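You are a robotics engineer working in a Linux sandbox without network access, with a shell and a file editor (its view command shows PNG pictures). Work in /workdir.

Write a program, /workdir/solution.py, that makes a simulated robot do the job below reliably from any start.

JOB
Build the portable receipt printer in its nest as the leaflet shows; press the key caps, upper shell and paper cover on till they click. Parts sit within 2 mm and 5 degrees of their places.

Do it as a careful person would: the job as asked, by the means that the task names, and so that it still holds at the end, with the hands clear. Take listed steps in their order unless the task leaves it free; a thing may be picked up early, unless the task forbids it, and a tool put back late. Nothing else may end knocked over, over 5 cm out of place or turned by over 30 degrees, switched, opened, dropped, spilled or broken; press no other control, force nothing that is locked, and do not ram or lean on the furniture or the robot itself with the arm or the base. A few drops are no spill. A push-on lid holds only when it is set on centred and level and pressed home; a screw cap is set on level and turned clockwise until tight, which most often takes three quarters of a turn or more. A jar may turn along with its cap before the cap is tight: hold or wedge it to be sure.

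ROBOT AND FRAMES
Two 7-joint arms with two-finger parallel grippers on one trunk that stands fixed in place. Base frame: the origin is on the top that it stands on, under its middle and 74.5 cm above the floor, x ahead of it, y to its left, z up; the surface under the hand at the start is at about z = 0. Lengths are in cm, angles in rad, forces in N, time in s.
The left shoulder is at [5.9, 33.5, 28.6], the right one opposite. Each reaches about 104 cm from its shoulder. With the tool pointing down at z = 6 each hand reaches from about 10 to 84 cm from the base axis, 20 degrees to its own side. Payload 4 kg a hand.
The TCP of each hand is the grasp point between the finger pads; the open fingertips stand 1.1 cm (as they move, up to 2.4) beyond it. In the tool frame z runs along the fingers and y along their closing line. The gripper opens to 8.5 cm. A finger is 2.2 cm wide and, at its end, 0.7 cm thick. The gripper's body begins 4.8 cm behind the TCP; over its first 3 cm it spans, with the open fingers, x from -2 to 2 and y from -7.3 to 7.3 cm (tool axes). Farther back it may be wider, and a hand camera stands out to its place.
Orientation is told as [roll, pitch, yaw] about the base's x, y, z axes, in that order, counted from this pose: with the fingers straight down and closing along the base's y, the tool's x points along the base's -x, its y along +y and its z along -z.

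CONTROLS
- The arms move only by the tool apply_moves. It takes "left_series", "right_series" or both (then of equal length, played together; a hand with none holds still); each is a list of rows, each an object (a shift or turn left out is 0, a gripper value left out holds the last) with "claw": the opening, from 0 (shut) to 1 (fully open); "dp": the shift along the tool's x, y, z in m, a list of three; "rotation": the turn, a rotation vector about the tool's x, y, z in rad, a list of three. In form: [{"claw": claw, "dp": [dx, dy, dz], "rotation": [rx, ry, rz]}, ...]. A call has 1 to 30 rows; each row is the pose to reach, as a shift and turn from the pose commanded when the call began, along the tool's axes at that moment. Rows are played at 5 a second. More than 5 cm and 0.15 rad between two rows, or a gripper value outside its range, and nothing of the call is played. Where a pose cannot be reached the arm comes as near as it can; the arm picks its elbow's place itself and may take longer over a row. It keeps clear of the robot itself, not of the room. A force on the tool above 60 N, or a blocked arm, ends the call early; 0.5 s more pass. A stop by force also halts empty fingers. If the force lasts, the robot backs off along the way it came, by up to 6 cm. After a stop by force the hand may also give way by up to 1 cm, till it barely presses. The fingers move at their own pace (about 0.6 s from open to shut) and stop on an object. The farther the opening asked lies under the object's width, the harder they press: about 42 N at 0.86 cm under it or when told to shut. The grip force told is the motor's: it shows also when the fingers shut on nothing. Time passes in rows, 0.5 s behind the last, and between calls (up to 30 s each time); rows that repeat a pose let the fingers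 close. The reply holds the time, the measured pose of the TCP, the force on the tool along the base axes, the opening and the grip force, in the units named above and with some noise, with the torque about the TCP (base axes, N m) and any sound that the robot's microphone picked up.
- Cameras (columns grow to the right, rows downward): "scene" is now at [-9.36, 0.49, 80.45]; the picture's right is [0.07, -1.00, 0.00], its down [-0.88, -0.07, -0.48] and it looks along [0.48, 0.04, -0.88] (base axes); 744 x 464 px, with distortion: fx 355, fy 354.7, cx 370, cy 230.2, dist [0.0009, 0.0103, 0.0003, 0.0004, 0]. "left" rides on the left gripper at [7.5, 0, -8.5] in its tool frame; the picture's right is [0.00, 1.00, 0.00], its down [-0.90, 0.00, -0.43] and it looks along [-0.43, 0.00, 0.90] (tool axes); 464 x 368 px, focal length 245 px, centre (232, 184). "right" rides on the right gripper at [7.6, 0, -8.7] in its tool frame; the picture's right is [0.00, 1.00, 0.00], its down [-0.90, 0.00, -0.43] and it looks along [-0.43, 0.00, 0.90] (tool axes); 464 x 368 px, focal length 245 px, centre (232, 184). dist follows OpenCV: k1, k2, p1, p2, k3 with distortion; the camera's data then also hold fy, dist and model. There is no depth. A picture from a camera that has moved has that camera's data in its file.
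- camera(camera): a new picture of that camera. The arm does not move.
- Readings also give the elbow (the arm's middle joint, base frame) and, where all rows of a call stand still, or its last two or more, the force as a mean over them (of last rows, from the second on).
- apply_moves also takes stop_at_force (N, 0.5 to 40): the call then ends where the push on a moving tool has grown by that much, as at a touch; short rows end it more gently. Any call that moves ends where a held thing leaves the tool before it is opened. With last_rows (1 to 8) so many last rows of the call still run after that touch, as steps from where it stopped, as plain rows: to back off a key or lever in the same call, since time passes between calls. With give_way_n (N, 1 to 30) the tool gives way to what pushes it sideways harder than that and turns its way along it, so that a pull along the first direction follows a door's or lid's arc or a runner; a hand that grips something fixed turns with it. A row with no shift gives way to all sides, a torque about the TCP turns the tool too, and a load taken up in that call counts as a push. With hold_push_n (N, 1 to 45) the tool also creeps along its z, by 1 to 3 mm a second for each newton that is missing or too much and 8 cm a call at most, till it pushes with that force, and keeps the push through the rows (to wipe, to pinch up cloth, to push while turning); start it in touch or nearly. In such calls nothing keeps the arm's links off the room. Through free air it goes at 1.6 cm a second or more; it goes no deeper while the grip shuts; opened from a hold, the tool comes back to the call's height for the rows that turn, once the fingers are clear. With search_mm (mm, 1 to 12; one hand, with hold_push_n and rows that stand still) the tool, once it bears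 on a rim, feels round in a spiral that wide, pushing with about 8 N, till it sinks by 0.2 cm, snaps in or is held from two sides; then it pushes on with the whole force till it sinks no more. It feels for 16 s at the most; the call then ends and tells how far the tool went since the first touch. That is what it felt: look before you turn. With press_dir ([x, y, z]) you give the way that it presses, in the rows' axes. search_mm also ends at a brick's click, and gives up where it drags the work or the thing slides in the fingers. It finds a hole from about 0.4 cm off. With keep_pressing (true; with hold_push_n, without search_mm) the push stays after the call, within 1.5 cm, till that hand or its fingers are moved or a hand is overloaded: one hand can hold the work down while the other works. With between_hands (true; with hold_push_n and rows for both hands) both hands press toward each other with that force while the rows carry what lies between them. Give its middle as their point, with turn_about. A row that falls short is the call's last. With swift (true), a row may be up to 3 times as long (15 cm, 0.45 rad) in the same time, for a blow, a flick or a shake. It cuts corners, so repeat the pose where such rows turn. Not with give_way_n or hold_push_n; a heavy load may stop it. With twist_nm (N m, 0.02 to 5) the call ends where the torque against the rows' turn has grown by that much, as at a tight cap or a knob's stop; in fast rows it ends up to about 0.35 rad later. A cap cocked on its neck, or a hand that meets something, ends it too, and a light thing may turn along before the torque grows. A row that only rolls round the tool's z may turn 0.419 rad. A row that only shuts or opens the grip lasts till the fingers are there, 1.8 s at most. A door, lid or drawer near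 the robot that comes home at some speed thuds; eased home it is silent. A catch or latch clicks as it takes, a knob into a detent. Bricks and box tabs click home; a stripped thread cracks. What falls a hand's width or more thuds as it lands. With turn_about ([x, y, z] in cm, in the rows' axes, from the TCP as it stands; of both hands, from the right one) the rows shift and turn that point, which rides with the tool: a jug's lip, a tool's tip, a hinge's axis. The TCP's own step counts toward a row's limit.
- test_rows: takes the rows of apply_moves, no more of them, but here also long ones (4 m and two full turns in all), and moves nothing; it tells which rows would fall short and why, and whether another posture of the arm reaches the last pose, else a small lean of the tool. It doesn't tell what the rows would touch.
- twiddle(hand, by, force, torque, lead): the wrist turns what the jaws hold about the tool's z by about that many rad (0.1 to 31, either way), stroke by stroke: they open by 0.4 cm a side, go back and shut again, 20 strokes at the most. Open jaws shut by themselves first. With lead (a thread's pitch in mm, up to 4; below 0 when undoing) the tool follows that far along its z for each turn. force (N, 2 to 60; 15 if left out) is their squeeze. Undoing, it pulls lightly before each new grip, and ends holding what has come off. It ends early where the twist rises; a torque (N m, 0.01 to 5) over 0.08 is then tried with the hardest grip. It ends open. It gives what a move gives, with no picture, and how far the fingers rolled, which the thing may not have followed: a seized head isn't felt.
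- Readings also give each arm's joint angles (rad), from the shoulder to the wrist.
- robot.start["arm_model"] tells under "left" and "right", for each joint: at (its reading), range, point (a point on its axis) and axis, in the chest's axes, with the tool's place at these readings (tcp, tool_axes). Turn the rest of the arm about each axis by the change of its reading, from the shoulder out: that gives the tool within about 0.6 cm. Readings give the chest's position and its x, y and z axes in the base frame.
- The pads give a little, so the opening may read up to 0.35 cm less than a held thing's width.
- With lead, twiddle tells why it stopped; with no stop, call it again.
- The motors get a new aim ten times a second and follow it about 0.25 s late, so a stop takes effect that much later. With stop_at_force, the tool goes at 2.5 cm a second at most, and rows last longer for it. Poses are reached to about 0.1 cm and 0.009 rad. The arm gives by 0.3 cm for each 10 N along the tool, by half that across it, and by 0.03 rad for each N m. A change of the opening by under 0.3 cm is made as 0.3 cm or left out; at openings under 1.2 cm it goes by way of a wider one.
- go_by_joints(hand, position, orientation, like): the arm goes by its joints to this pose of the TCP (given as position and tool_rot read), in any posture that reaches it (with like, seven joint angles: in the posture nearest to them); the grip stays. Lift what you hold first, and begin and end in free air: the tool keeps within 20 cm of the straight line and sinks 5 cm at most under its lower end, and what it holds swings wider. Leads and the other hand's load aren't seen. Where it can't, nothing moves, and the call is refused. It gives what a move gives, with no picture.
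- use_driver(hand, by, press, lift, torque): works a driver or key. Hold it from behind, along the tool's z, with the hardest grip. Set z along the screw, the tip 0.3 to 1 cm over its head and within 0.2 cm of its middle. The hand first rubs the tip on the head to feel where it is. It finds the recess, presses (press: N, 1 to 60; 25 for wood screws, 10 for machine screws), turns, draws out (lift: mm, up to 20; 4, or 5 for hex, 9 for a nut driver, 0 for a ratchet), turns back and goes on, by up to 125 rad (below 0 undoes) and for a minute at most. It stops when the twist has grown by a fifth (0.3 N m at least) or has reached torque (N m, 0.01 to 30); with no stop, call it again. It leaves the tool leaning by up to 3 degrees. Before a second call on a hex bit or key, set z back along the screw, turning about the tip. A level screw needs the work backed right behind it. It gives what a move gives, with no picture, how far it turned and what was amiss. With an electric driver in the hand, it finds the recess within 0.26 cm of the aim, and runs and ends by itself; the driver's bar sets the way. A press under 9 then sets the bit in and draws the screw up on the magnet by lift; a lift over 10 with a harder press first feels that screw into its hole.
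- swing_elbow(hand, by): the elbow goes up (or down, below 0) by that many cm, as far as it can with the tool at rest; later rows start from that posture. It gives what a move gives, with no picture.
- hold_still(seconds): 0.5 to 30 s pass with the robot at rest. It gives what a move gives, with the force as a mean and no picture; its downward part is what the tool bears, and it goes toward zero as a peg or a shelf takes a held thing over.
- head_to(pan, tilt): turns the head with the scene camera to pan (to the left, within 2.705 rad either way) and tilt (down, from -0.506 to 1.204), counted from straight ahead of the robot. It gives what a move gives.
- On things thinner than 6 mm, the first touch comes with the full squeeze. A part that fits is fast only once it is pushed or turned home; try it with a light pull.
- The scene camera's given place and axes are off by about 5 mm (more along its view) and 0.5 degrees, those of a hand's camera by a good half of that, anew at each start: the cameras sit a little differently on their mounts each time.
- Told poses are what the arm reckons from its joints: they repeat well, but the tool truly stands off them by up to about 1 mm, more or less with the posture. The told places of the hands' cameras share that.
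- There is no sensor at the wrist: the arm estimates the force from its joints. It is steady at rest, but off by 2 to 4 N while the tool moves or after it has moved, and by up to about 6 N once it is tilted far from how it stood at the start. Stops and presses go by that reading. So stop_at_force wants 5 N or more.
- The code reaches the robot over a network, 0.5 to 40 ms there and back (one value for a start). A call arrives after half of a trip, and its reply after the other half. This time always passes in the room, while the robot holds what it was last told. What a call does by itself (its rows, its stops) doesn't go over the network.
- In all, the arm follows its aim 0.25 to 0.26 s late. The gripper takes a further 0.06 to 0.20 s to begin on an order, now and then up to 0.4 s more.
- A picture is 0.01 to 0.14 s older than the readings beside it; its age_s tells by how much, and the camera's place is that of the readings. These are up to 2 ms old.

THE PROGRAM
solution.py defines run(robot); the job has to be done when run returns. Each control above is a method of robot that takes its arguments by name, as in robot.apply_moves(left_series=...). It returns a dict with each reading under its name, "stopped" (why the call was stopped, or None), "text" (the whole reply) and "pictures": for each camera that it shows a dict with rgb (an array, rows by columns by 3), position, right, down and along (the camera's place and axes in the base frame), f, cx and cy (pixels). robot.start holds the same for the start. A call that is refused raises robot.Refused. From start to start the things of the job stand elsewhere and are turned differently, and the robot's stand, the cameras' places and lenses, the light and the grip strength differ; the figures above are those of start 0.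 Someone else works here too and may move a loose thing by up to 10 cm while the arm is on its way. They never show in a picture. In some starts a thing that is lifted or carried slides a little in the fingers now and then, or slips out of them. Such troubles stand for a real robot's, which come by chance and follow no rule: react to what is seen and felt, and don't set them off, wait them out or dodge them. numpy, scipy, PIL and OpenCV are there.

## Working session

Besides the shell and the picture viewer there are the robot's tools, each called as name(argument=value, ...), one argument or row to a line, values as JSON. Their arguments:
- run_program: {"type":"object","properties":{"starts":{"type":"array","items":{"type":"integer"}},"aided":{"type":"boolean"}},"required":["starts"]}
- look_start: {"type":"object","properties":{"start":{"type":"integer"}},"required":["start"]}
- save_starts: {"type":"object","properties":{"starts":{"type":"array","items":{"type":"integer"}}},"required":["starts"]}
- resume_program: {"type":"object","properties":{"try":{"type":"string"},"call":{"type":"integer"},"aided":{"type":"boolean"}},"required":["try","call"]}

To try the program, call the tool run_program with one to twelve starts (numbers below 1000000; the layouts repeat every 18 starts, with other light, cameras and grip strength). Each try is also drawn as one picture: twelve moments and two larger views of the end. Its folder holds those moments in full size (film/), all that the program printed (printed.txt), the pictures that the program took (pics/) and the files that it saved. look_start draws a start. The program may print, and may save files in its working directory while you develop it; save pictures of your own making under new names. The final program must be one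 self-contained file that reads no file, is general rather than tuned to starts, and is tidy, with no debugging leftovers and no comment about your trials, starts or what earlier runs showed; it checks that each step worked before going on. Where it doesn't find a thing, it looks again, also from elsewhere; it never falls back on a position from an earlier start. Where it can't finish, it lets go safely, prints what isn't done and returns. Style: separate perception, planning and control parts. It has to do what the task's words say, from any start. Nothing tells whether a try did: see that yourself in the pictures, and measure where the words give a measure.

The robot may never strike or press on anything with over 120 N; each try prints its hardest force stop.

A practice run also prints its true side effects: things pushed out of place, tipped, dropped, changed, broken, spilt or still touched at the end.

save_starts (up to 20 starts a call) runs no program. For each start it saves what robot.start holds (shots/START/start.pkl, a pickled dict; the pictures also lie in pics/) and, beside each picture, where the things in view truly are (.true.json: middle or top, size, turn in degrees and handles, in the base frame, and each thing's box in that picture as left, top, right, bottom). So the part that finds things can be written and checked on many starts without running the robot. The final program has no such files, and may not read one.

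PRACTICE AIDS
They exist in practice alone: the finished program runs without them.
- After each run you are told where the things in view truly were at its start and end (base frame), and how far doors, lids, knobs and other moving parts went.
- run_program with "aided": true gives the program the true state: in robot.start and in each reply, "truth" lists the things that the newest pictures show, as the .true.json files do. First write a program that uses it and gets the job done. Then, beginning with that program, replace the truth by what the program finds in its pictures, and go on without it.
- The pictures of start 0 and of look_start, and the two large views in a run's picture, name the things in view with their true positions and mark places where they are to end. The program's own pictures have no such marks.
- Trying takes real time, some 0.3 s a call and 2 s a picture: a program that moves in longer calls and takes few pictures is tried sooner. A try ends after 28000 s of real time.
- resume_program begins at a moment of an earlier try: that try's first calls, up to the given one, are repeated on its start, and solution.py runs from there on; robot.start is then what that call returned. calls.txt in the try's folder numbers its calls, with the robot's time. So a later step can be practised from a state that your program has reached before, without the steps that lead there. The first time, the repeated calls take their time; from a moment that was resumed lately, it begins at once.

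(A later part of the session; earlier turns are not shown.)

```bash
cd /workdir; ls; wc -l src/*.py dev/*.py; cat src/a_head.py src/b_model.py
```

```text
__pycache__
dev
pics
runs
shots
solution.py
src
start0
    73 src/a_head.py
   187 src/b_model.py
   493 src/c_see.py
   340 src/d_plan.py
   172 src/e_control.py
   393 src/f_job.py
   104 dev/ba.py
    34 dev/base.py
    90 dev/bundle.py
     1 dev/cfg.py
     6 dev/cmp.py
    11 dev/crops.py
     7 dev/data.py
    16 dev/flat.py
    29 dev/kin0.py
    25 dev/lib.py
    62 dev/mot0.py
     5 dev/names.py
     3 dev/picfile.py
     3 dev/pics.py
    17 dev/rect.py
     7 dev/rep.py
    16 dev/sheet.py
   118 dev/tail.py
    22 dev/test_far.py
    16 dev/test_near.py
    44 dev/tomo.py
    11 dev/track.py
    12 dev/truthviews.py
    10 dev/why.py
     6 dev/zoom.py
  2333 total
"""Builds the portable receipt printer in its nest, in the order of the leaflet.

Lengths are in cm, angles in rad, forces in N. A pose is a 4 x 4 matrix in the base frame.
The file has five parts: models of the things, perception, planning, control, and the job.
"""
from collections import namedtuple
from itertools import islice, product
from operator import itemgetter

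import cv2
import numpy as np
from scipy.spatial.transform import Rotation

PI = np.pi
SIDES = ("left", "right")
FINGERS_DOWN = np.diag([-1.0, 1.0, -1.0, 1.0])
CORNERS = np.array(list(product((-1, 1), repeat=3)), float)
first = itemgetter(0)


class Trouble(Exception):
    """A step did not work."""


def pose_at(x=0.0, y=0.0, z=0.0, yaw=0.0, pitch=0.0, roll=0.0):
    pose = np.eye(4)
    pose[:3, :3] = Rotation.from_euler("xyz", [roll, pitch, yaw]).as_matrix()
    pose[:3, 3] = x, y, z
    return pose


def shifted(pose, shift):
    out = pose.copy()
    out[:3, 3] += shift
    return out


def raised(pose, height):
    return shifted(pose, [0.0, 0.0, height])


def twisted(pose, twist):
    """The pose after a shift and a turn (a rotation vector) along its own axes."""
    step = np.eye(4)
    step[:3, :3] = Rotation.from_rotvec(twist[3:]).as_matrix()
    step[:3, 3] = twist[:3]
    return pose @ step


def inverse(pose):
    return np.linalg.inv(pose)


def twist_between(a, b):
    step = inverse(a) @ b
    return np.r_[step[:3, 3], Rotation.from_matrix(step[:3, :3]).as_rotvec()]


def placed(pose, points):
    return np.asarray(points, float) @ pose[:3, :3].T + pose[:3, 3]


def heading(pose):
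    return np.arctan2(pose[1, 0], pose[0, 0])


def wrapped(angle):
    return (angle + PI) % (2 * PI) - PI


def unit(v):
    return v / np.maximum(np.linalg.norm(v, axis=-1, keepdims=True), 1e-9)


# ======================================================================== models of the things

# Colours are given as multiples of the bench top's colour in the same picture.
BENCH = (1.0, 1.0, 1.0)
BROWN = (1.07, 0.72, 0.48)
YELLOW = (1.58, 1.3, 0.46)
STEEL = (1.35, 1.3, 1.3)
WHITE = (1.58, 1.5, 1.45)
PAPER = (1.45, 1.38, 1.3)
GREY = (0.56, 0.55, 0.58)
BLACK = (0.34, 0.34, 0.36)
CHARCOAL = (0.44, 0.43, 0.46)
SHADE = (0.46, 0.39, 0.36)
ORANGE = (1.56, 0.8, 0.42)
BLUE = (0.52, 0.86, 1.27)
PCB = (0.46, 0.78, 0.52)
GREEN = (0.56, 1.14, 0.66)
RED = (1.42, 0.55, 0.52)
GLASS = (0.3, 0.38, 0.42)
SMOKE = (0.62, 0.63, 0.66)

# A solid is a box, or a cylinder along one of its axes. Its edges are traced in pictures if `traced`.
Solid = namedtuple("Solid", "centre half colour axis fillet traced")
# A grip: its place on the part, the fingertips' height, the closing line's direction, the width held.
# Only with a `fitting` grip is there room for the fingers where the part goes.
Grip = namedtuple("Grip", "x y tip direction width fitting")
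# Where a part goes: on which host, at which pose there, how far above that it first meets its guides,
# for a part that clicks, where on it to press, and how far it slides in by itself where the fingers can't follow.
Seat = namedtuple("Seat", "host pose lead press slide", defaults=(None, 0.0))


def box(x, y, hx, hy, z0, z1, colour, fillet=0.0, traced=True, axis=-1):
    return Solid((x, y, (z0 + z1) / 2), (hx, hy, (z1 - z0) / 2), colour, axis, fillet, traced)


def post(x, y, r, z0, z1, colour, traced=True):
    return box(x, y, r, r, z0, z1, colour, traced=traced, axis=2)


def mirrored(solids, axes=(0,)):
    for axis in axes:
        flip = np.where(np.arange(3) == axis, -1, 1)
        solids = solids + [s._replace(centre=tuple(flip * s.centre)) for s in solids]
    return solids


def tray(x, y, hx, hy, wall, z0, z1, colour, traced=True):
    return ([box(x + s * (hx - wall / 2), y, wall / 2, hy, z0, z1, colour, traced=traced) for s in (-1, 1)]
            + [box(x, y + s * (hy - wall / 2), hx, wall / 2, z0, z1, colour, traced=traced) for s in (-1, 1)])


class Shape:
    """A thing made of solids, in a frame whose origin lies under its middle."""

    def __init__(self, solids, fold=1, grips=(), seat=None, rests=(0.0,), lean=0.0, clear=False, sheens=(0.0,)):
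        self.solids, self.grips, self.seat = solids, grips, seat
        self.fold = fold        # how many turns about z look alike; 0 for a round thing
        self.rests = rests      # the heights at which it may lie
        self.lean = lean        # how far it leans about its x axis as it stands
        self.clear = clear
        self.sheens = sheens    # how much white light its surface may mirror
        self.centres = np.array([s.centre for s in solids], float)
        self.halves = np.array([s.half for s in solids], float)
        self.colours = np.array([s.colour for s in solids], float)
        self.round = np.array([[s.axis >= 0 and k != s.axis for k in range(3)] for s in solids])
        low, high = (self.centres - self.halves).min(0), (self.centres + self.halves).max(0)
        self.middle, self.half, self.top = (low + high) / 2, (high - low) / 2, high[2]
        self.corners = self.middle + CORNERS * self.half
        self.radius = float(np.hypot(*self.half[:2]))
        self.turns = [pose_at(yaw=2 * PI * k / (fold or 16)) for k in range(fold or 16)]

    def lying(self, x, y, yaw, z=None):
        return pose_at(x, y, self.rests[0] if z is None else z, yaw, roll=self.lean)


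def across(width, tip, direction, fitting=True, slides=(0.0,), x=0.0, y=0.0):
    """Grips across a part, set off sideways by each of the slides."""
    return [Grip(x - s * np.sin(direction), y + s * np.cos(direction), tip, direction, width, fitting) for s in slides]


def key_cap(colour, x):
    return Shape([post(0, 0, 0.64, 0, 1.18, colour)], fold=0, grips=across(1.3, 0.55, 0, slides=(0, 0.5, -0.5)),
                 seat=Seat("board", pose_at(x, -1.5, 0.57), 0.55, (0, 0, 1.18)))


def parts_bin(colour):
    return Shape([box(0, 0, 8.0, 5.75, 0, 0.4, tuple(0.7 * c for c in colour), traced=False)]
                 + tray(0, 0, 8.5, 6.25, 0.6, 0, 7.5, colour), fold=2)


SHAPES = {
    "leaflet": Shape(
        [box(0, 14.85, 21, 14.85, 0, 0.3, PAPER), box(0, 27.6, 18.5, 0.9, 0.3, 0.31, (0.8, 0.72, 0.7), traced=False)]
        + [box(x, y, 2.2, 2.2, 0.3, 0.31, (1.0, 0.8, 0.7), traced=False)
           for x, y in [*product((-15, -5, 5, 15), (21, 12.8)), (-15, 4), (-2.5, 4.8), (12.5, 4.6)]], lean=1.1),
    "yellow bin": parts_bin((1.35, 1.0, 0.25)),
    "black bin": parts_bin((0.36, 0.34, 0.36)),
    "nest": Shape(
        [box(0, 0, 6.24, 8.83, 0, 0.81, BROWN, fillet=0.12), box(0, -8.19, 1.81, 0.41, 0.81, 0.82, YELLOW)]
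        + mirrored([box(4.98, 6.7, 0.27, 1.6, 0.8, 1.7, BROWN, traced=False), box(3.6, 8.1, 1.0, 0.27, 0.8, 1.7, BROWN, traced=False),
                    box(4.6, 6.7, 0.12, 1.6, 0.8, 1.4, BROWN, traced=False), box(3.6, 7.7, 1.0, 0.12, 0.8, 1.4, BROWN, traced=False),
                    post(5.5, 2.5, 0.38, 0.8, 1.13, STEEL)], (0, 1))),
    "upper shell": Shape(
        [box(0, 0, 4.4, 7.5, 0, 1.95, ORANGE, fillet=0.08), box(0, -1.0, 1.79, 1.08, 1.95, 1.96, SHADE),
         box(0, 4.64, 3.02, 2.11, 1.95, 1.96, SHADE, traced=False), box(0, 1.7, 3.1, 0.21, 1.95, 2.14, BENCH)]
        + mirrored([post(2.2, -3.6, 0.71, 1.95, 1.96, SHADE)]) + tray(0, 4.64, 3.24, 2.33, 0.22, 1.95, 2.58, ORANGE),
        grips=across(6.48, 2.05, 0, y=3.5) + across(4.66, 2.2, PI / 2, y=4.64),
        seat=Seat("lower shell", pose_at(z=1.8), 1.7, (0, 0.75, 1.95))),
    "lower shell": Shape(
        [box(0, 0, 4.3, 7.4, 0, 0.24, GREY, traced=False)] + tray(0, 0, 4.39, 7.49, 0.25, 0, 1.79, GREY)
        + mirrored([post(3.0, -4.65, 0.3, 0.24, 2.28, GREY), post(3.0, 0.45, 0.3, 0.24, 2.28, GREY),
                    box(2.55, -4.23, 0.95, 0.11, 0.24, 1.04, GREY), box(2.55, -0.17, 0.95, 0.11, 0.24, 1.04, GREY),
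                    box(3.55, -0.75, 0.11, 0.66, 0.24, 1.04, GREY), box(3.55, -3.65, 0.11, 0.66, 0.24, 1.04, GREY),
                    box(2.51, 1.17, 1.11, 0.13, 0.24, 1.9, GREY), box(3.92, 4.3, 0.24, 1.2, 0.24, 1.3, GREY, traced=False),
                    box(0.86, -5.97, 0.11, 1.27, 0.24, 0.73, GREY)])
        + [box(0, -4.79, 0.94, 0.11, 0.24, 0.68, GREY), box(0, -7.25, 0.4, 0.02, 0.42, 1.22, BENCH, axis=1, traced=False)],
        grips=(across(0.24, 1.12, 0, x=4.28, y=-2.1) + across(0.24, 1.12, 0, x=-4.28, y=-2.1)
               + across(0.24, 0.7, PI / 2, y=7.38)),
        seat=Seat("nest", pose_at(z=0.8), 1.0)),
    "board": Shape(
        [box(0, 0, 3.8, 3.0, 0, 0.15, PCB), post(0, -1.6, 0.68, 0.15, 1.06, BLACK), post(2.2, -1.5, 0.72, 0.15, 0.18, RED)]
        + tray(0, 1.1, 1.99, 1.26, 0.19, 0.15, 0.62, PAPER)
        + mirrored([box(2.85, 0.86, 0.46, 0.46, 0.15, 0.23, BLACK), box(2.2, -1.5, 0.4, 0.4, 0.15, 0.49, STEEL),
                    post(2.2, -1.5, 0.16, 0.49, 1.05, BENCH, traced=False)]),
        rests=(1.4, 0.0), sheens=(0.0, 0.33),
        grips=across(7.6, -0.35, 0, slides=(0, 1.2, -1.2)) + across(3.94, 0.33, 0, y=1.1) + across(6.0, -0.35, PI / 2, False),
        seat=Seat("lower shell", pose_at(0, -2.1, 2.25), 0.6)),
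    "battery": Shape(
        [box(0, 0, 3.32, 1.82, 0, 1.88, BLUE, fillet=0.5), box(0, 0, 2.02, 1.02, 1.88, 1.89, WHITE)], fold=2,
        grips=across(3.7, 1.15, PI / 2, slides=(0, 0.4, -0.4)) + across(6.7, 0.8, 0, False),
        seat=Seat("lower shell", pose_at(0, -2.18, 0.24), 0.85)),
    "roll": Shape(
        [box(0, 0, 2.85, 1.5, 0, 3.0, WHITE, axis=0)], fold=2, rests=(0.0, 0.8),
        grips=across(5.7, 2.3, 0) + across(3.0, 1.0, PI / 2, False, slides=(0, 1.2, -1.2)),
        seat=Seat("upper shell", pose_at(0, 4.64, -1.2), 3.85, slide=1.55)),
    "printer module": Shape(
        [box(0, 0, 3.05, 2.6, 0, 0.9, (0.24, 0.24, 0.27), traced=False), box(0, -2.6, 3.05, 0.1, 0, 2.6, BLACK),
         box(0, 2.05, 3.05, 0.7, 0, 2.9, BLACK, traced=False), box(0, 2.48, 2.77, 0.26, 2.95, 3.12, STEEL),
         box(0, 2.48, 2.0, 0.26, 3.12, 3.13, YELLOW), box(0, 1.97, 2.62, 0.17, 2.9, 2.95, GREY, traced=False)]
        + mirrored([box(3.19, 0.03, 0.11, 2.73, 0, 3.05, CHARCOAL), box(2.99, 1.97, 0.13, 0.7, 2.95, 3.09, STEEL),
                    box(3.4, 0, 0.15, 2.4, 0.8, 2.3, BLACK, traced=False)]),
        grips=across(7.1, 2.35, 0, slides=(0.6, 0)) + across(5.5, 1.8, PI / 2, False),
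        seat=Seat("lower shell", pose_at(0, 4.15, 0.24, PI), 1.75)),
    "cradle": Shape([box(0, 0, 2.5, 2.0, 0, 0.58, BROWN)] + mirrored([box(0, 1.0, 2.0, 0.2, 0.6, 1.1, BROWN, traced=False)], (1,)),
                    fold=2),
    "cover": Shape(
        [box(0, 0, 3.51, 2.61, 0, 1.17, SMOKE, fillet=0.06)], fold=2, clear=True,
        grips=across(7.0, 0.4, 0) + across(5.2, 0.4, PI / 2, slides=(0, 1, -1)),
        seat=Seat("upper shell", pose_at(0, 4.64, 1.95), 0.7, (0, 0, 1.17))),
    "red cap": key_cap(RED, 2.2),
    "green cap": key_cap(GREEN, -2.2),
    "display": Shape(
        [box(0, 0, 1.7, 1.0, 0, 1.23, STEEL), box(0, 0, 1.52, 0.82, 1.23, 1.24, GLASS)], fold=2, sheens=(0.0, 0.3, 1.7),
        grips=across(3.4, 0.6, 0) + across(2.0, 0.3, PI / 2, False, slides=(0, 0.8, -0.8)),
        seat=Seat("board", pose_at(0, 1.1, 0.16), 0.55)),
    "jack": Shape(
        [box(-0.17, 0, 0.94, 0.64, 0, 1.09, CHARCOAL, fillet=0.06), box(-0.7, 0, 0.12, 0.67, 0, 1.12, STEEL),
         box(0.18, 0, 0.22, 0.12, 1.09, 1.15, STEEL), box(0.94, 0, 0.17, 0.3, 0.28, 0.88, STEEL, axis=0, traced=False)],
        sheens=(0.0, 0.3, 1.7), grips=across(1.3, 0.55, PI / 2, x=-0.45) + across(2.2, 0.3, 0, False),
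        seat=Seat("lower shell", pose_at(0, -6.02, 0.24, -PI / 2), 0.55)),
    "board rest": Shape([box(0, 0, 3.0, 2.2, 0, 1.4, BROWN, traced=False)], fold=2),
}
WALL = Shape([box(0, 69.5, 300, 50, -75, 200, BENCH)])      # in a level frame at the leaflet's lower edge
TALL = ("leaflet", "yellow bin", "black bin")
STEPS = ("lower shell", "jack", "battery", "printer module", "board", "red cap", "green cap", "display",
         "upper shell", "roll", "cover")

FULL_OPENING = 8.5


def fingertip(opening):
    """How far the fingertips stand beyond the TCP."""
    return float(np.interp(opening, [0, 2.1, 4.3, 5.5, 6.8, 7.6, 8.5], [2.39, 2.4, 2.21, 2.01, 1.72, 1.46, 1.1]))


def hand_boxes(opening, whole=True):
    """Centres and half sizes of boxes round the fingers and, for the whole hand, its body and cameras; in the tool frame."""
    w, t = opening / 2, fingertip(opening)
    finger = [(-1.1, 1.1, w, w + 0.72, t - 3.8, t), (-1.1, 1.1, w + 0.7, w + 1.28, t - 3.8, t - 0.55),
              (-1.9, 1.9, w - 0.1, w + 3.1, t - 6.0, t - 3.6), (-2.0, 2.0, 0.0, 6.4 + 0.22 * w, -9.2, -4.8)]
    spans = finger + [(a, b, -d, -c, e, f) for a, b, c, d, e, f in finger]
    if whole:
        spans += [(-5.8, 3.8, -2.2, 2.2, -12.2, -8.2), (3.8, 10.5, -2.3, 2.3, -13.0, -8.0), (3.8, 8.8, -4.6, 4.6, -17.6, -13.2)]
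    spans = np.array(spans).reshape(-1, 3, 2)
    return spans.mean(2), (spans[..., 1] - spans[..., 0]) / 2
```

```bash
cd /workdir; cat src/f_job.py
```

```text
# ======================================================================== the job

GOOD_FIT = 0.42
LANDMARKS = ("nest", "upper shell", "lower shell", "board", "printer module", "battery")
IN_PLACE = np.array([0.15, 0.15, 0.02, 0.002, 0.002, 0.012])
IN_HAND = np.array([0.25, 0.06, 0.15, 0.004, 0.04, 0.012])


class Lookout:
    """Keeps the places of the things up to date, and goes looking for those that are missing."""

    def __init__(self, robot, planner, mover):
        self.robot, self.planner, self.mover = robot, planner, mover
        self.things = planner.things
        self.seated = []
        self.sure = set()           # the things that a hand camera has seen where they are thought to be
        self.leads = {}             # other places where the head camera may have seen a thing
        self.overview = None

    @property
    def loose(self):
        return [name for name in STEPS if name in self.things and name not in self.seated]

    def around(self, point, reach, *skipped):
        """The things near a point, as (shape, pose) pairs."""
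        return [(SHAPES[name], pose) for name, pose in self.things.items() if name not in (*skipped, "board rest")
                and np.linalg.norm(pose[:2, 3] - point[:2]) < reach + SHAPES[name].radius]

    def beside(self, name):
        return self.around(self.things[name][:3, 3], SHAPES[name].radius + 4, name)

    # ---- with the head camera

    def read_overview(self, picture):
        """Takes the things that have no place yet from a picture of the whole bench."""
        view = View(picture)
        view.hide_spheres(TRUNK)
        for arm in self.mover.arms.values():
            view.hide_spheres(np.concatenate([arm.spheres, arm.limb.column]))
        view.balance(np.array([25.0, 0, 0]), 45)
        for name in SEARCH_ORDER:
            if name not in self.things and (name == "nest" or "nest" in self.things):
                finds = sightings(view, name, self.things)
                self.leads[name] = [pose[:3, 3] for _, pose in finds[:4]]
                if finds and finds[0][0] > (0.2 if name in STEPS else 0.25):
                    self.things[name] = finds[0][1]
            if name in TALL and name in self.things:
                view.hidden |= view.outlines([(SHAPES[name], self.things[name])])
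        self.overview = view

    def look_round(self, pan):
        self.robot.head_to(pan=float(pan), tilt=1.15)
        self.read_overview(self.robot.camera(camera="scene")["pictures"]["scene"])

    def survey(self):
        """Finds the nest and the room, measures how the hand cameras sit, and has a close look at each part."""
        self.read_overview(self.robot.start["pictures"]["scene"])
        for arm in self.mover.arms.values():
            arm.raise_elbow()
        for pan in (0.0, 0.9, -0.9):
            if "nest" not in self.things:
                self.look_round(pan)
        if "nest" not in self.things:
            raise Trouble("the nest is nowhere to be seen")
        for arm in self.mover.arms.values():
            self.calibrate(arm)
        for name in STEPS:
            if name not in self.sure:
                self.find(name)

    # ---- with the hand cameras

    def calibrate(self, arm):
        """Finds how the hand's camera sits, from three views of a large thing."""
        windings = (1.4, PI, 2 * PI - 1.4)[::1 if arm.polar[3] < PI else -1]
        for name in (name for name in LANDMARKS if name in self.things):
            choices = [self.planner.viewpoints(arm.side, self.things[name][:3, 3], height, winding)
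                       for winding, height in zip(windings, (9.5, 17, 9.5))]
            if not all(tools and tools[0][0] < 4 for tools in choices):
                continue
            views = [arm.look() for tools in choices if any(self.mover.visit(arm, tool) for _, tool in tools[:3])]
            if len(views) < 3:
                continue
            twist, found = calibrate(views, SHAPES[name], self.things[name], self.beside(name))
            if found.quality > 0.55:
                arm.mount = twisted(arm.mount, twist)
                self.settle(name, found.pose)
                self.refresh(views[1])
                return

    def settle(self, name, pose):
        """Notes where a hand camera has seen a thing. The first such thing shows how far the head camera is off."""
        if not self.sure and name in self.things:
            error = (pose - self.things[name])[:3, 3] * [1, 1, 0]
            self.things.update({other: shifted(place, error) for other, place in self.things.items()})
            self.overview.camera = shifted(self.overview.camera, error)
        self.things[name] = pose
        self.sure.add(name)
        if name == "board" and pose[2, 3] > 1 and "board rest" not in self.things:
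            self.things["board rest"] = raised(pose, -pose[2, 3])

    def spot(self, view, name, point, reach=12.0):
        """Looks in a picture for a loose thing near a point, and notes its pose if it is there."""
        shape, others = SHAPES[name], self.around(point, reach + 4, name)
        fits = [best_fit(view, shape, search(view, shape, point, reach, others), others)]
        if name in self.things:
            fits.append(best_fit(view, shape, [(1.0, self.things[name])], others))
        solid = [other for other in self.sure if other != name and other in self.things]
        fits = [found for found in fits if found.quality > GOOD_FIT and view.share(shape, found.pose) > 0.45
                and all(thing_gap(name, found.pose, other, self.things[other]) > -0.35 for other in solid)]
        if fits:
            self.settle(name, max(fits, key=lambda found: found.quality).pose)
        return bool(fits)

    def refresh(self, view, skip=None):
        """Checks the loose things that should be in full view, and follows those that have been moved."""
        for name in (*self.loose, "cradle"):
            shape, pose = SHAPES[name], self.things.get(name)
            if name == skip or pose is None or view.share(shape, pose) < 0.9 or view.depth(pose[:3, 3]) > 30:
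                continue
            if name not in self.sure or fit(view, shape, pose, self.beside(name)).quality < GOOD_FIT:
                if not self.spot(view, name, pose[:3, 3], 12.0 if name in self.sure else 4.0):
                    self.sure.discard(name)

    def view_of(self, point):
        """A picture of a point of the bench from the hand that gets there best. One that is there already turns."""
        choices = []
        for arm in self.mover.arms.values():
            distance, winding = np.linalg.norm(arm.tool[:2, 3] - point[:2]), arm.polar[3]
            winding += np.copysign(2.0, PI - winding) * (distance < 7)
            choices += [(cost + 0.04 * distance, arm, tool) for cost, tool in self.planner.viewpoints(arm.side, point, 15, winding)[:3]]
        for _, arm, tool in sorted(choices, key=first):
            if self.mover.visit(arm, tool):
                return arm.look()

    def haunts(self, name):
        """Points at which to look for a part: where it was, where the head camera may see it, and then everywhere."""
        last = self.things.get(name, self.things["nest"])[:3, 3]
        if name in self.things:
            yield from (last, last)
            del self.things[name]
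        for pan in (None, np.arctan2(last[1], last[0] + 16)):
            if pan is not None:
                self.mover.withdraw(last)
                self.look_round(pan)
            yield from (point for point in self.leads.pop(name, []) if np.linalg.norm(point - last) > 4)
            self.things.pop(name, None)
        yield from self.planner.sweep(last)

    def find(self, name):
        """Looks for a loose part till a hand camera has seen it clearly."""
        self.sure.discard(name)
        for point in self.haunts(name):
            view = self.view_of(point)
            if view:
                found = self.spot(view, name, point, 14.0)
                self.refresh(view, name)
                if found:
                    return True
        return False


class Job:
    """Mounts the parts one by one."""

    def __init__(self, robot):
        self.things = {}
        self.planner = Planner(robot.start, self.things)
        self.mover = Mover(robot, self.planner)
        self.lookout = Lookout(robot, self.planner, self.mover)
        self.arms, self.seated = self.mover.arms, self.lookout.seated
        self.busy_side = None
        self.failed_picks = []

    # ---- choosing what to do

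    def plans(self, name, due):
        """The plans for a part, the best first. Only one that is due goes to its seat."""
        def cost(plan):
            arm = self.arms[plan.side]
            failures = sum(np.abs(twist_between(plan.pick, pick) * [1, 1, 1, 3, 3, 3]).max() < 1 for pick in self.failed_picks)
            return (plan.cost + 0.2 * abs(arm.limb.polar(plan.pick)[3] - arm.polar[3]) + (plan.side != self.busy_side)
                    + 4 * failures)

        plans = self.planner.direct(name, self.things[name]) if due else []
        if min(map(cost, plans), default=np.inf) > 9:
            staged = self.planner.staged(name, self.lookout.overview.is_bare, due)
            plans += [plan._replace(cost=plan.cost + 4) for plan in staged]
        return sorted(plans, key=cost)

    def next_part(self, name):
        """The part to take in hand now: the one that is due, or one that is in its way."""
        if name not in self.lookout.sure and not self.lookout.find(name):
            raise Trouble(f"the {name} is nowhere to be seen")
        for other in self.lookout.loose:
            if other != name and thing_gap(name, self.planner.seat_of(name), other, self.things[other]) < 0.3:
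                return other
        if not self.plans(name, True):
            for gap, other in self.planner.neighbours(name, self.lookout.loose):
                if gap < 4 and self.plans(other, False):
                    return other
        return name

    # ---- taking a part

    def approach(self, name, due):
        """Brings the fingers close over the part and makes sure how it lies. Gives the plan for it."""
        seen_from = None
        for _ in range(6):
            for plan in self.plans(name, due)[:8]:
                arm = self.arms[plan.side]
                hover = arm.above(plan.pick)
                twist = twist_between(arm.tool, hover)
                if seen_from is arm and np.linalg.norm(twist[:3]) < 2.0 and np.linalg.norm(twist[3:]) < 0.25:
                    return plan
                if self.mover.visit(arm, hover, [plan.pick], [arm.above(plan.goal @ plan.hold)]):
                    break
                self.failed_picks.append(plan.pick)
            else:
                raise Trouble(f"no hand can get at the {name}")
            self.busy_side, view = arm.side, arm.look()
            seen_from = arm if self.lookout.spot(view, name, self.things[name][:3, 3]) else None
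            self.lookout.refresh(view, name)
            if not seen_from and not self.lookout.find(name):
                break
        raise Trouble(f"the {name} is not where it was seen")

    def take(self, name, plan):
        arm, before = self.arms[plan.side], self.things[name]
        clearance = before[2, 3] + SHAPES[name].top + fingertip(plan.opening) + 0.8 - plan.pick[2, 3]
        arm.go((arm.above(plan.pick), 2), (raised(plan.pick, max(clearance, 2.5)), 1.2, plan.opening))
        still = best_fit(arm.look(), SHAPES[name], [(1.0, before)], self.lookout.beside(name))
        if still.quality < 0.3 or np.abs(placed(still.pose, SHAPES[name].corners) - placed(before, SHAPES[name].corners)).max() > 0.25:
            raise Trouble(f"the {name} has moved")
        self.failed_picks.append(plan.pick)
        if not arm.go((plan.pick, 0.5), stop_at_force=8):
            raise Trouble(f"the fingers met something beside the {name}")
        arm.set_opening(plan.grip.width - 0.9)
        if not -0.45 < arm.opening - plan.grip.width < 0.25:
            arm.set_opening(plan.opening)
            raise Trouble(f"the fingers did not close on the {name} as they should")
        self.failed_picks.pop()
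        off = twist_between(plan.pick, arm.tool) * [1, 0, 1, 0, 1, 0]
        arm.load = Load(name, inverse(twisted(plan.hold, off)), plan.grip)
        del self.things[name]
        arm.rise()
        self.check_load(arm)

    def check_load(self, arm):
        if arm.opening < arm.load.grip.width - 0.55 or "left the" in (arm.readings["stopped"] or ""):
            name = arm.load.name
            below = arm.tool @ arm.load.pose
            self.things[name] = SHAPES[name].lying(*below[:2, 3], heading(below), 0.0)
            self.lookout.sure.discard(name)
            arm.load = None
            raise Trouble(f"the {name} slipped out of the fingers")

    # ---- putting it down

    def let_go(self, arm, spare):
        name, pose, grip = arm.load
        self.things[name], arm.load = arm.tool @ pose, None
        hover = arm.above(arm.tool)
        arm.go((arm.tool, 1, max(grip.width + spare, 1.3)), (raised(arm.tool, 1.2), 0.7), (hover, 2.5), (hover, 1, FULL_OPENING))

    def set_down(self, arm, plans):
        name = arm.load.name
        for plan in sorted(plans, key=first)[:8]:
            put = plan.goal @ plan.hold
            self.mover.make_room(arm, [arm.above(put)])
            if self.mover.travel(arm, arm.above(put), then=[put]):
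                self.check_load(arm)
                arm.go((raised(put, 1.6), 1.5), (raised(put, 1.2), 0.4))
                arm.go((raised(put, -0.4), 0.25), stop_at_force=6)
                self.let_go(arm, 1.0)
                self.things[name] = plan.goal
                return
        raise Trouble(f"there is no way to set the {name} down")

    def free_hands(self):
        """Lifts the hands clear, and sets down what they hold."""
        for arm in self.arms.values():
            try:
                if arm.load:
                    self.check_load(arm)
                    arm.rise()
                    name, pose, grip = arm.load
                    held = Plan(0.0, arm.side, grip, inverse(pose), arm.opening, arm.tool, None, False)
                    is_bare = self.lookout.overview.is_bare
                    self.set_down(arm, self.planner.via_bench(name, [held], is_bare, name == STEPS[len(self.seated)])
                                  or self.planner.via_bench(name, [held], is_bare, False))
            except Trouble:
                pass
            arm.rise()

    # ---- seating it

    def line_up(self, arm, turn):
        """Measures the part in the hand and its host; gives the tool's pose that seats the part."""
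        name, pose, grip = arm.load
        shape, host = SHAPES[name], SHAPES[name].seat.host
        put = self.planner.seat_of(name) @ turn @ inverse(pose)
        ahead = placed(pose, shape.corners)[:, 0].max()
        if not self.mover.travel(arm, arm.above(put) @ pose_at(x=-np.clip(1.3 * (ahead - 1.3), 0, 6)), then=[put]):
            raise Trouble(f"there is no way to bring the {name} to its place")
        self.check_load(arm)
        view, expected = arm.look(), arm.tool @ pose
        held = fit(view, shape, expected, self.lookout.around(put[:3, 3], 12), IN_HAND, arm.tool @ pose_at(z=fingertip(grip.width)))
        base = fit(view, SHAPES[host], self.things[host], self.lookout.beside(host) + [(shape, held.pose)], IN_PLACE)
        if base.quality > GOOD_FIT:
            self.things[host] = base.pose
        return self.planner.seat_of(name) @ turn @ inverse(pose)

    def lower_into(self, arm, put):
        """Lowers the part into its guides. Tells whether it went all the way."""
        seat = SHAPES[arm.load.name].seat
        gate = seat.lead - seat.slide
        arm.go((arm.above(put), 3), (raised(put, gate + 0.8), 1.5), (raised(put, gate + 0.4), 0.25))
        arm.go((raised(put, gate + 0.3), 0.2), (raised(put, 0 if seat.slide else -0.45), 0.2), stop_at_force=6)
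        self.check_load(arm)
        return arm.tool[2, 3] - put[2, 3] < (0.4 if seat.press else 0.2)

    def press_home(self, arm, name):
        """Presses on a part with shut fingers."""
        spot = placed(self.things[name], SHAPES[name].seat.press)
        tool = shifted(arm.tool, spot + [0, 0, fingertip(0)] - arm.tool[:3, 3])
        arm.go((arm.above(tool), 3, 0.0), (raised(tool, 1.0), 1.5))
        arm.go((raised(tool, -0.5), 0.25), stop_at_force=6)
        clicks = arm.clicks
        for force in (15, 28, 40):
            if arm.clicks == clicks:
                arm.push(force)
        arm.rise()
        arm.set_opening(FULL_OPENING)

    def insert(self, name, plan):
        arm, shape, seat = self.arms[plan.side], SHAPES[name], SHAPES[name].seat
        turn, clicks = inverse(self.planner.seat_of(name)) @ plan.goal, arm.clicks
        for attempt in range(3):
            put = self.line_up(arm, turn)
            if self.lower_into(arm, put):
                break
            if attempt and not seat.press:
                arm.push(8, search_mm=3)
                if arm.tool[2, 3] - put[2, 3] < 0.2:
                    break
            arm.rise()
        else:
            raise Trouble(f"the {name} does not go into its place")
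        for force in (12, 22) if seat.press else ():
            if arm.clicks == clicks:
                arm.push(force)
        self.let_go(arm, 0.5)
        self.things[name] = raised(self.planner.seat_of(name) @ turn, -seat.slide)
        if seat.press and arm.clicks == clicks:
            self.press_home(arm, name)
        found = fit(arm.look(), shape, self.things[name], self.lookout.beside(name), np.array([0.2, 0.2, 0.1, 0.01, 0.01, 0.03]))
        self.seated.append(name)

    # ---- the whole

    def mount(self, name):
        """Tries to get a part into its seat till it is there."""
        trouble = Trouble(f"the {name} could not be brought to its place")
        self.failed_picks.clear()
        for _ in range(10):
            try:
                part = self.next_part(name)
                plan = self.approach(part, part == name)
                self.take(part, plan)
                if plan.final:
                    return self.insert(name, plan)
                self.set_down(self.arms[plan.side], [plan])
            except Trouble as latest:
                trouble = latest
                self.free_hands()
        raise trouble

    def run(self):
        try:
            self.lookout.survey()
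            for name in STEPS:
                self.mount(name)
        except Trouble as trouble:
            print(f"Stopped: {trouble}. Not mounted: {', '.join(STEPS[len(self.seated):])}.")
        if "nest" in self.things:
            self.mover.withdraw(self.things["nest"][:3, 3])


def run(robot):
    Job(robot).run()
```

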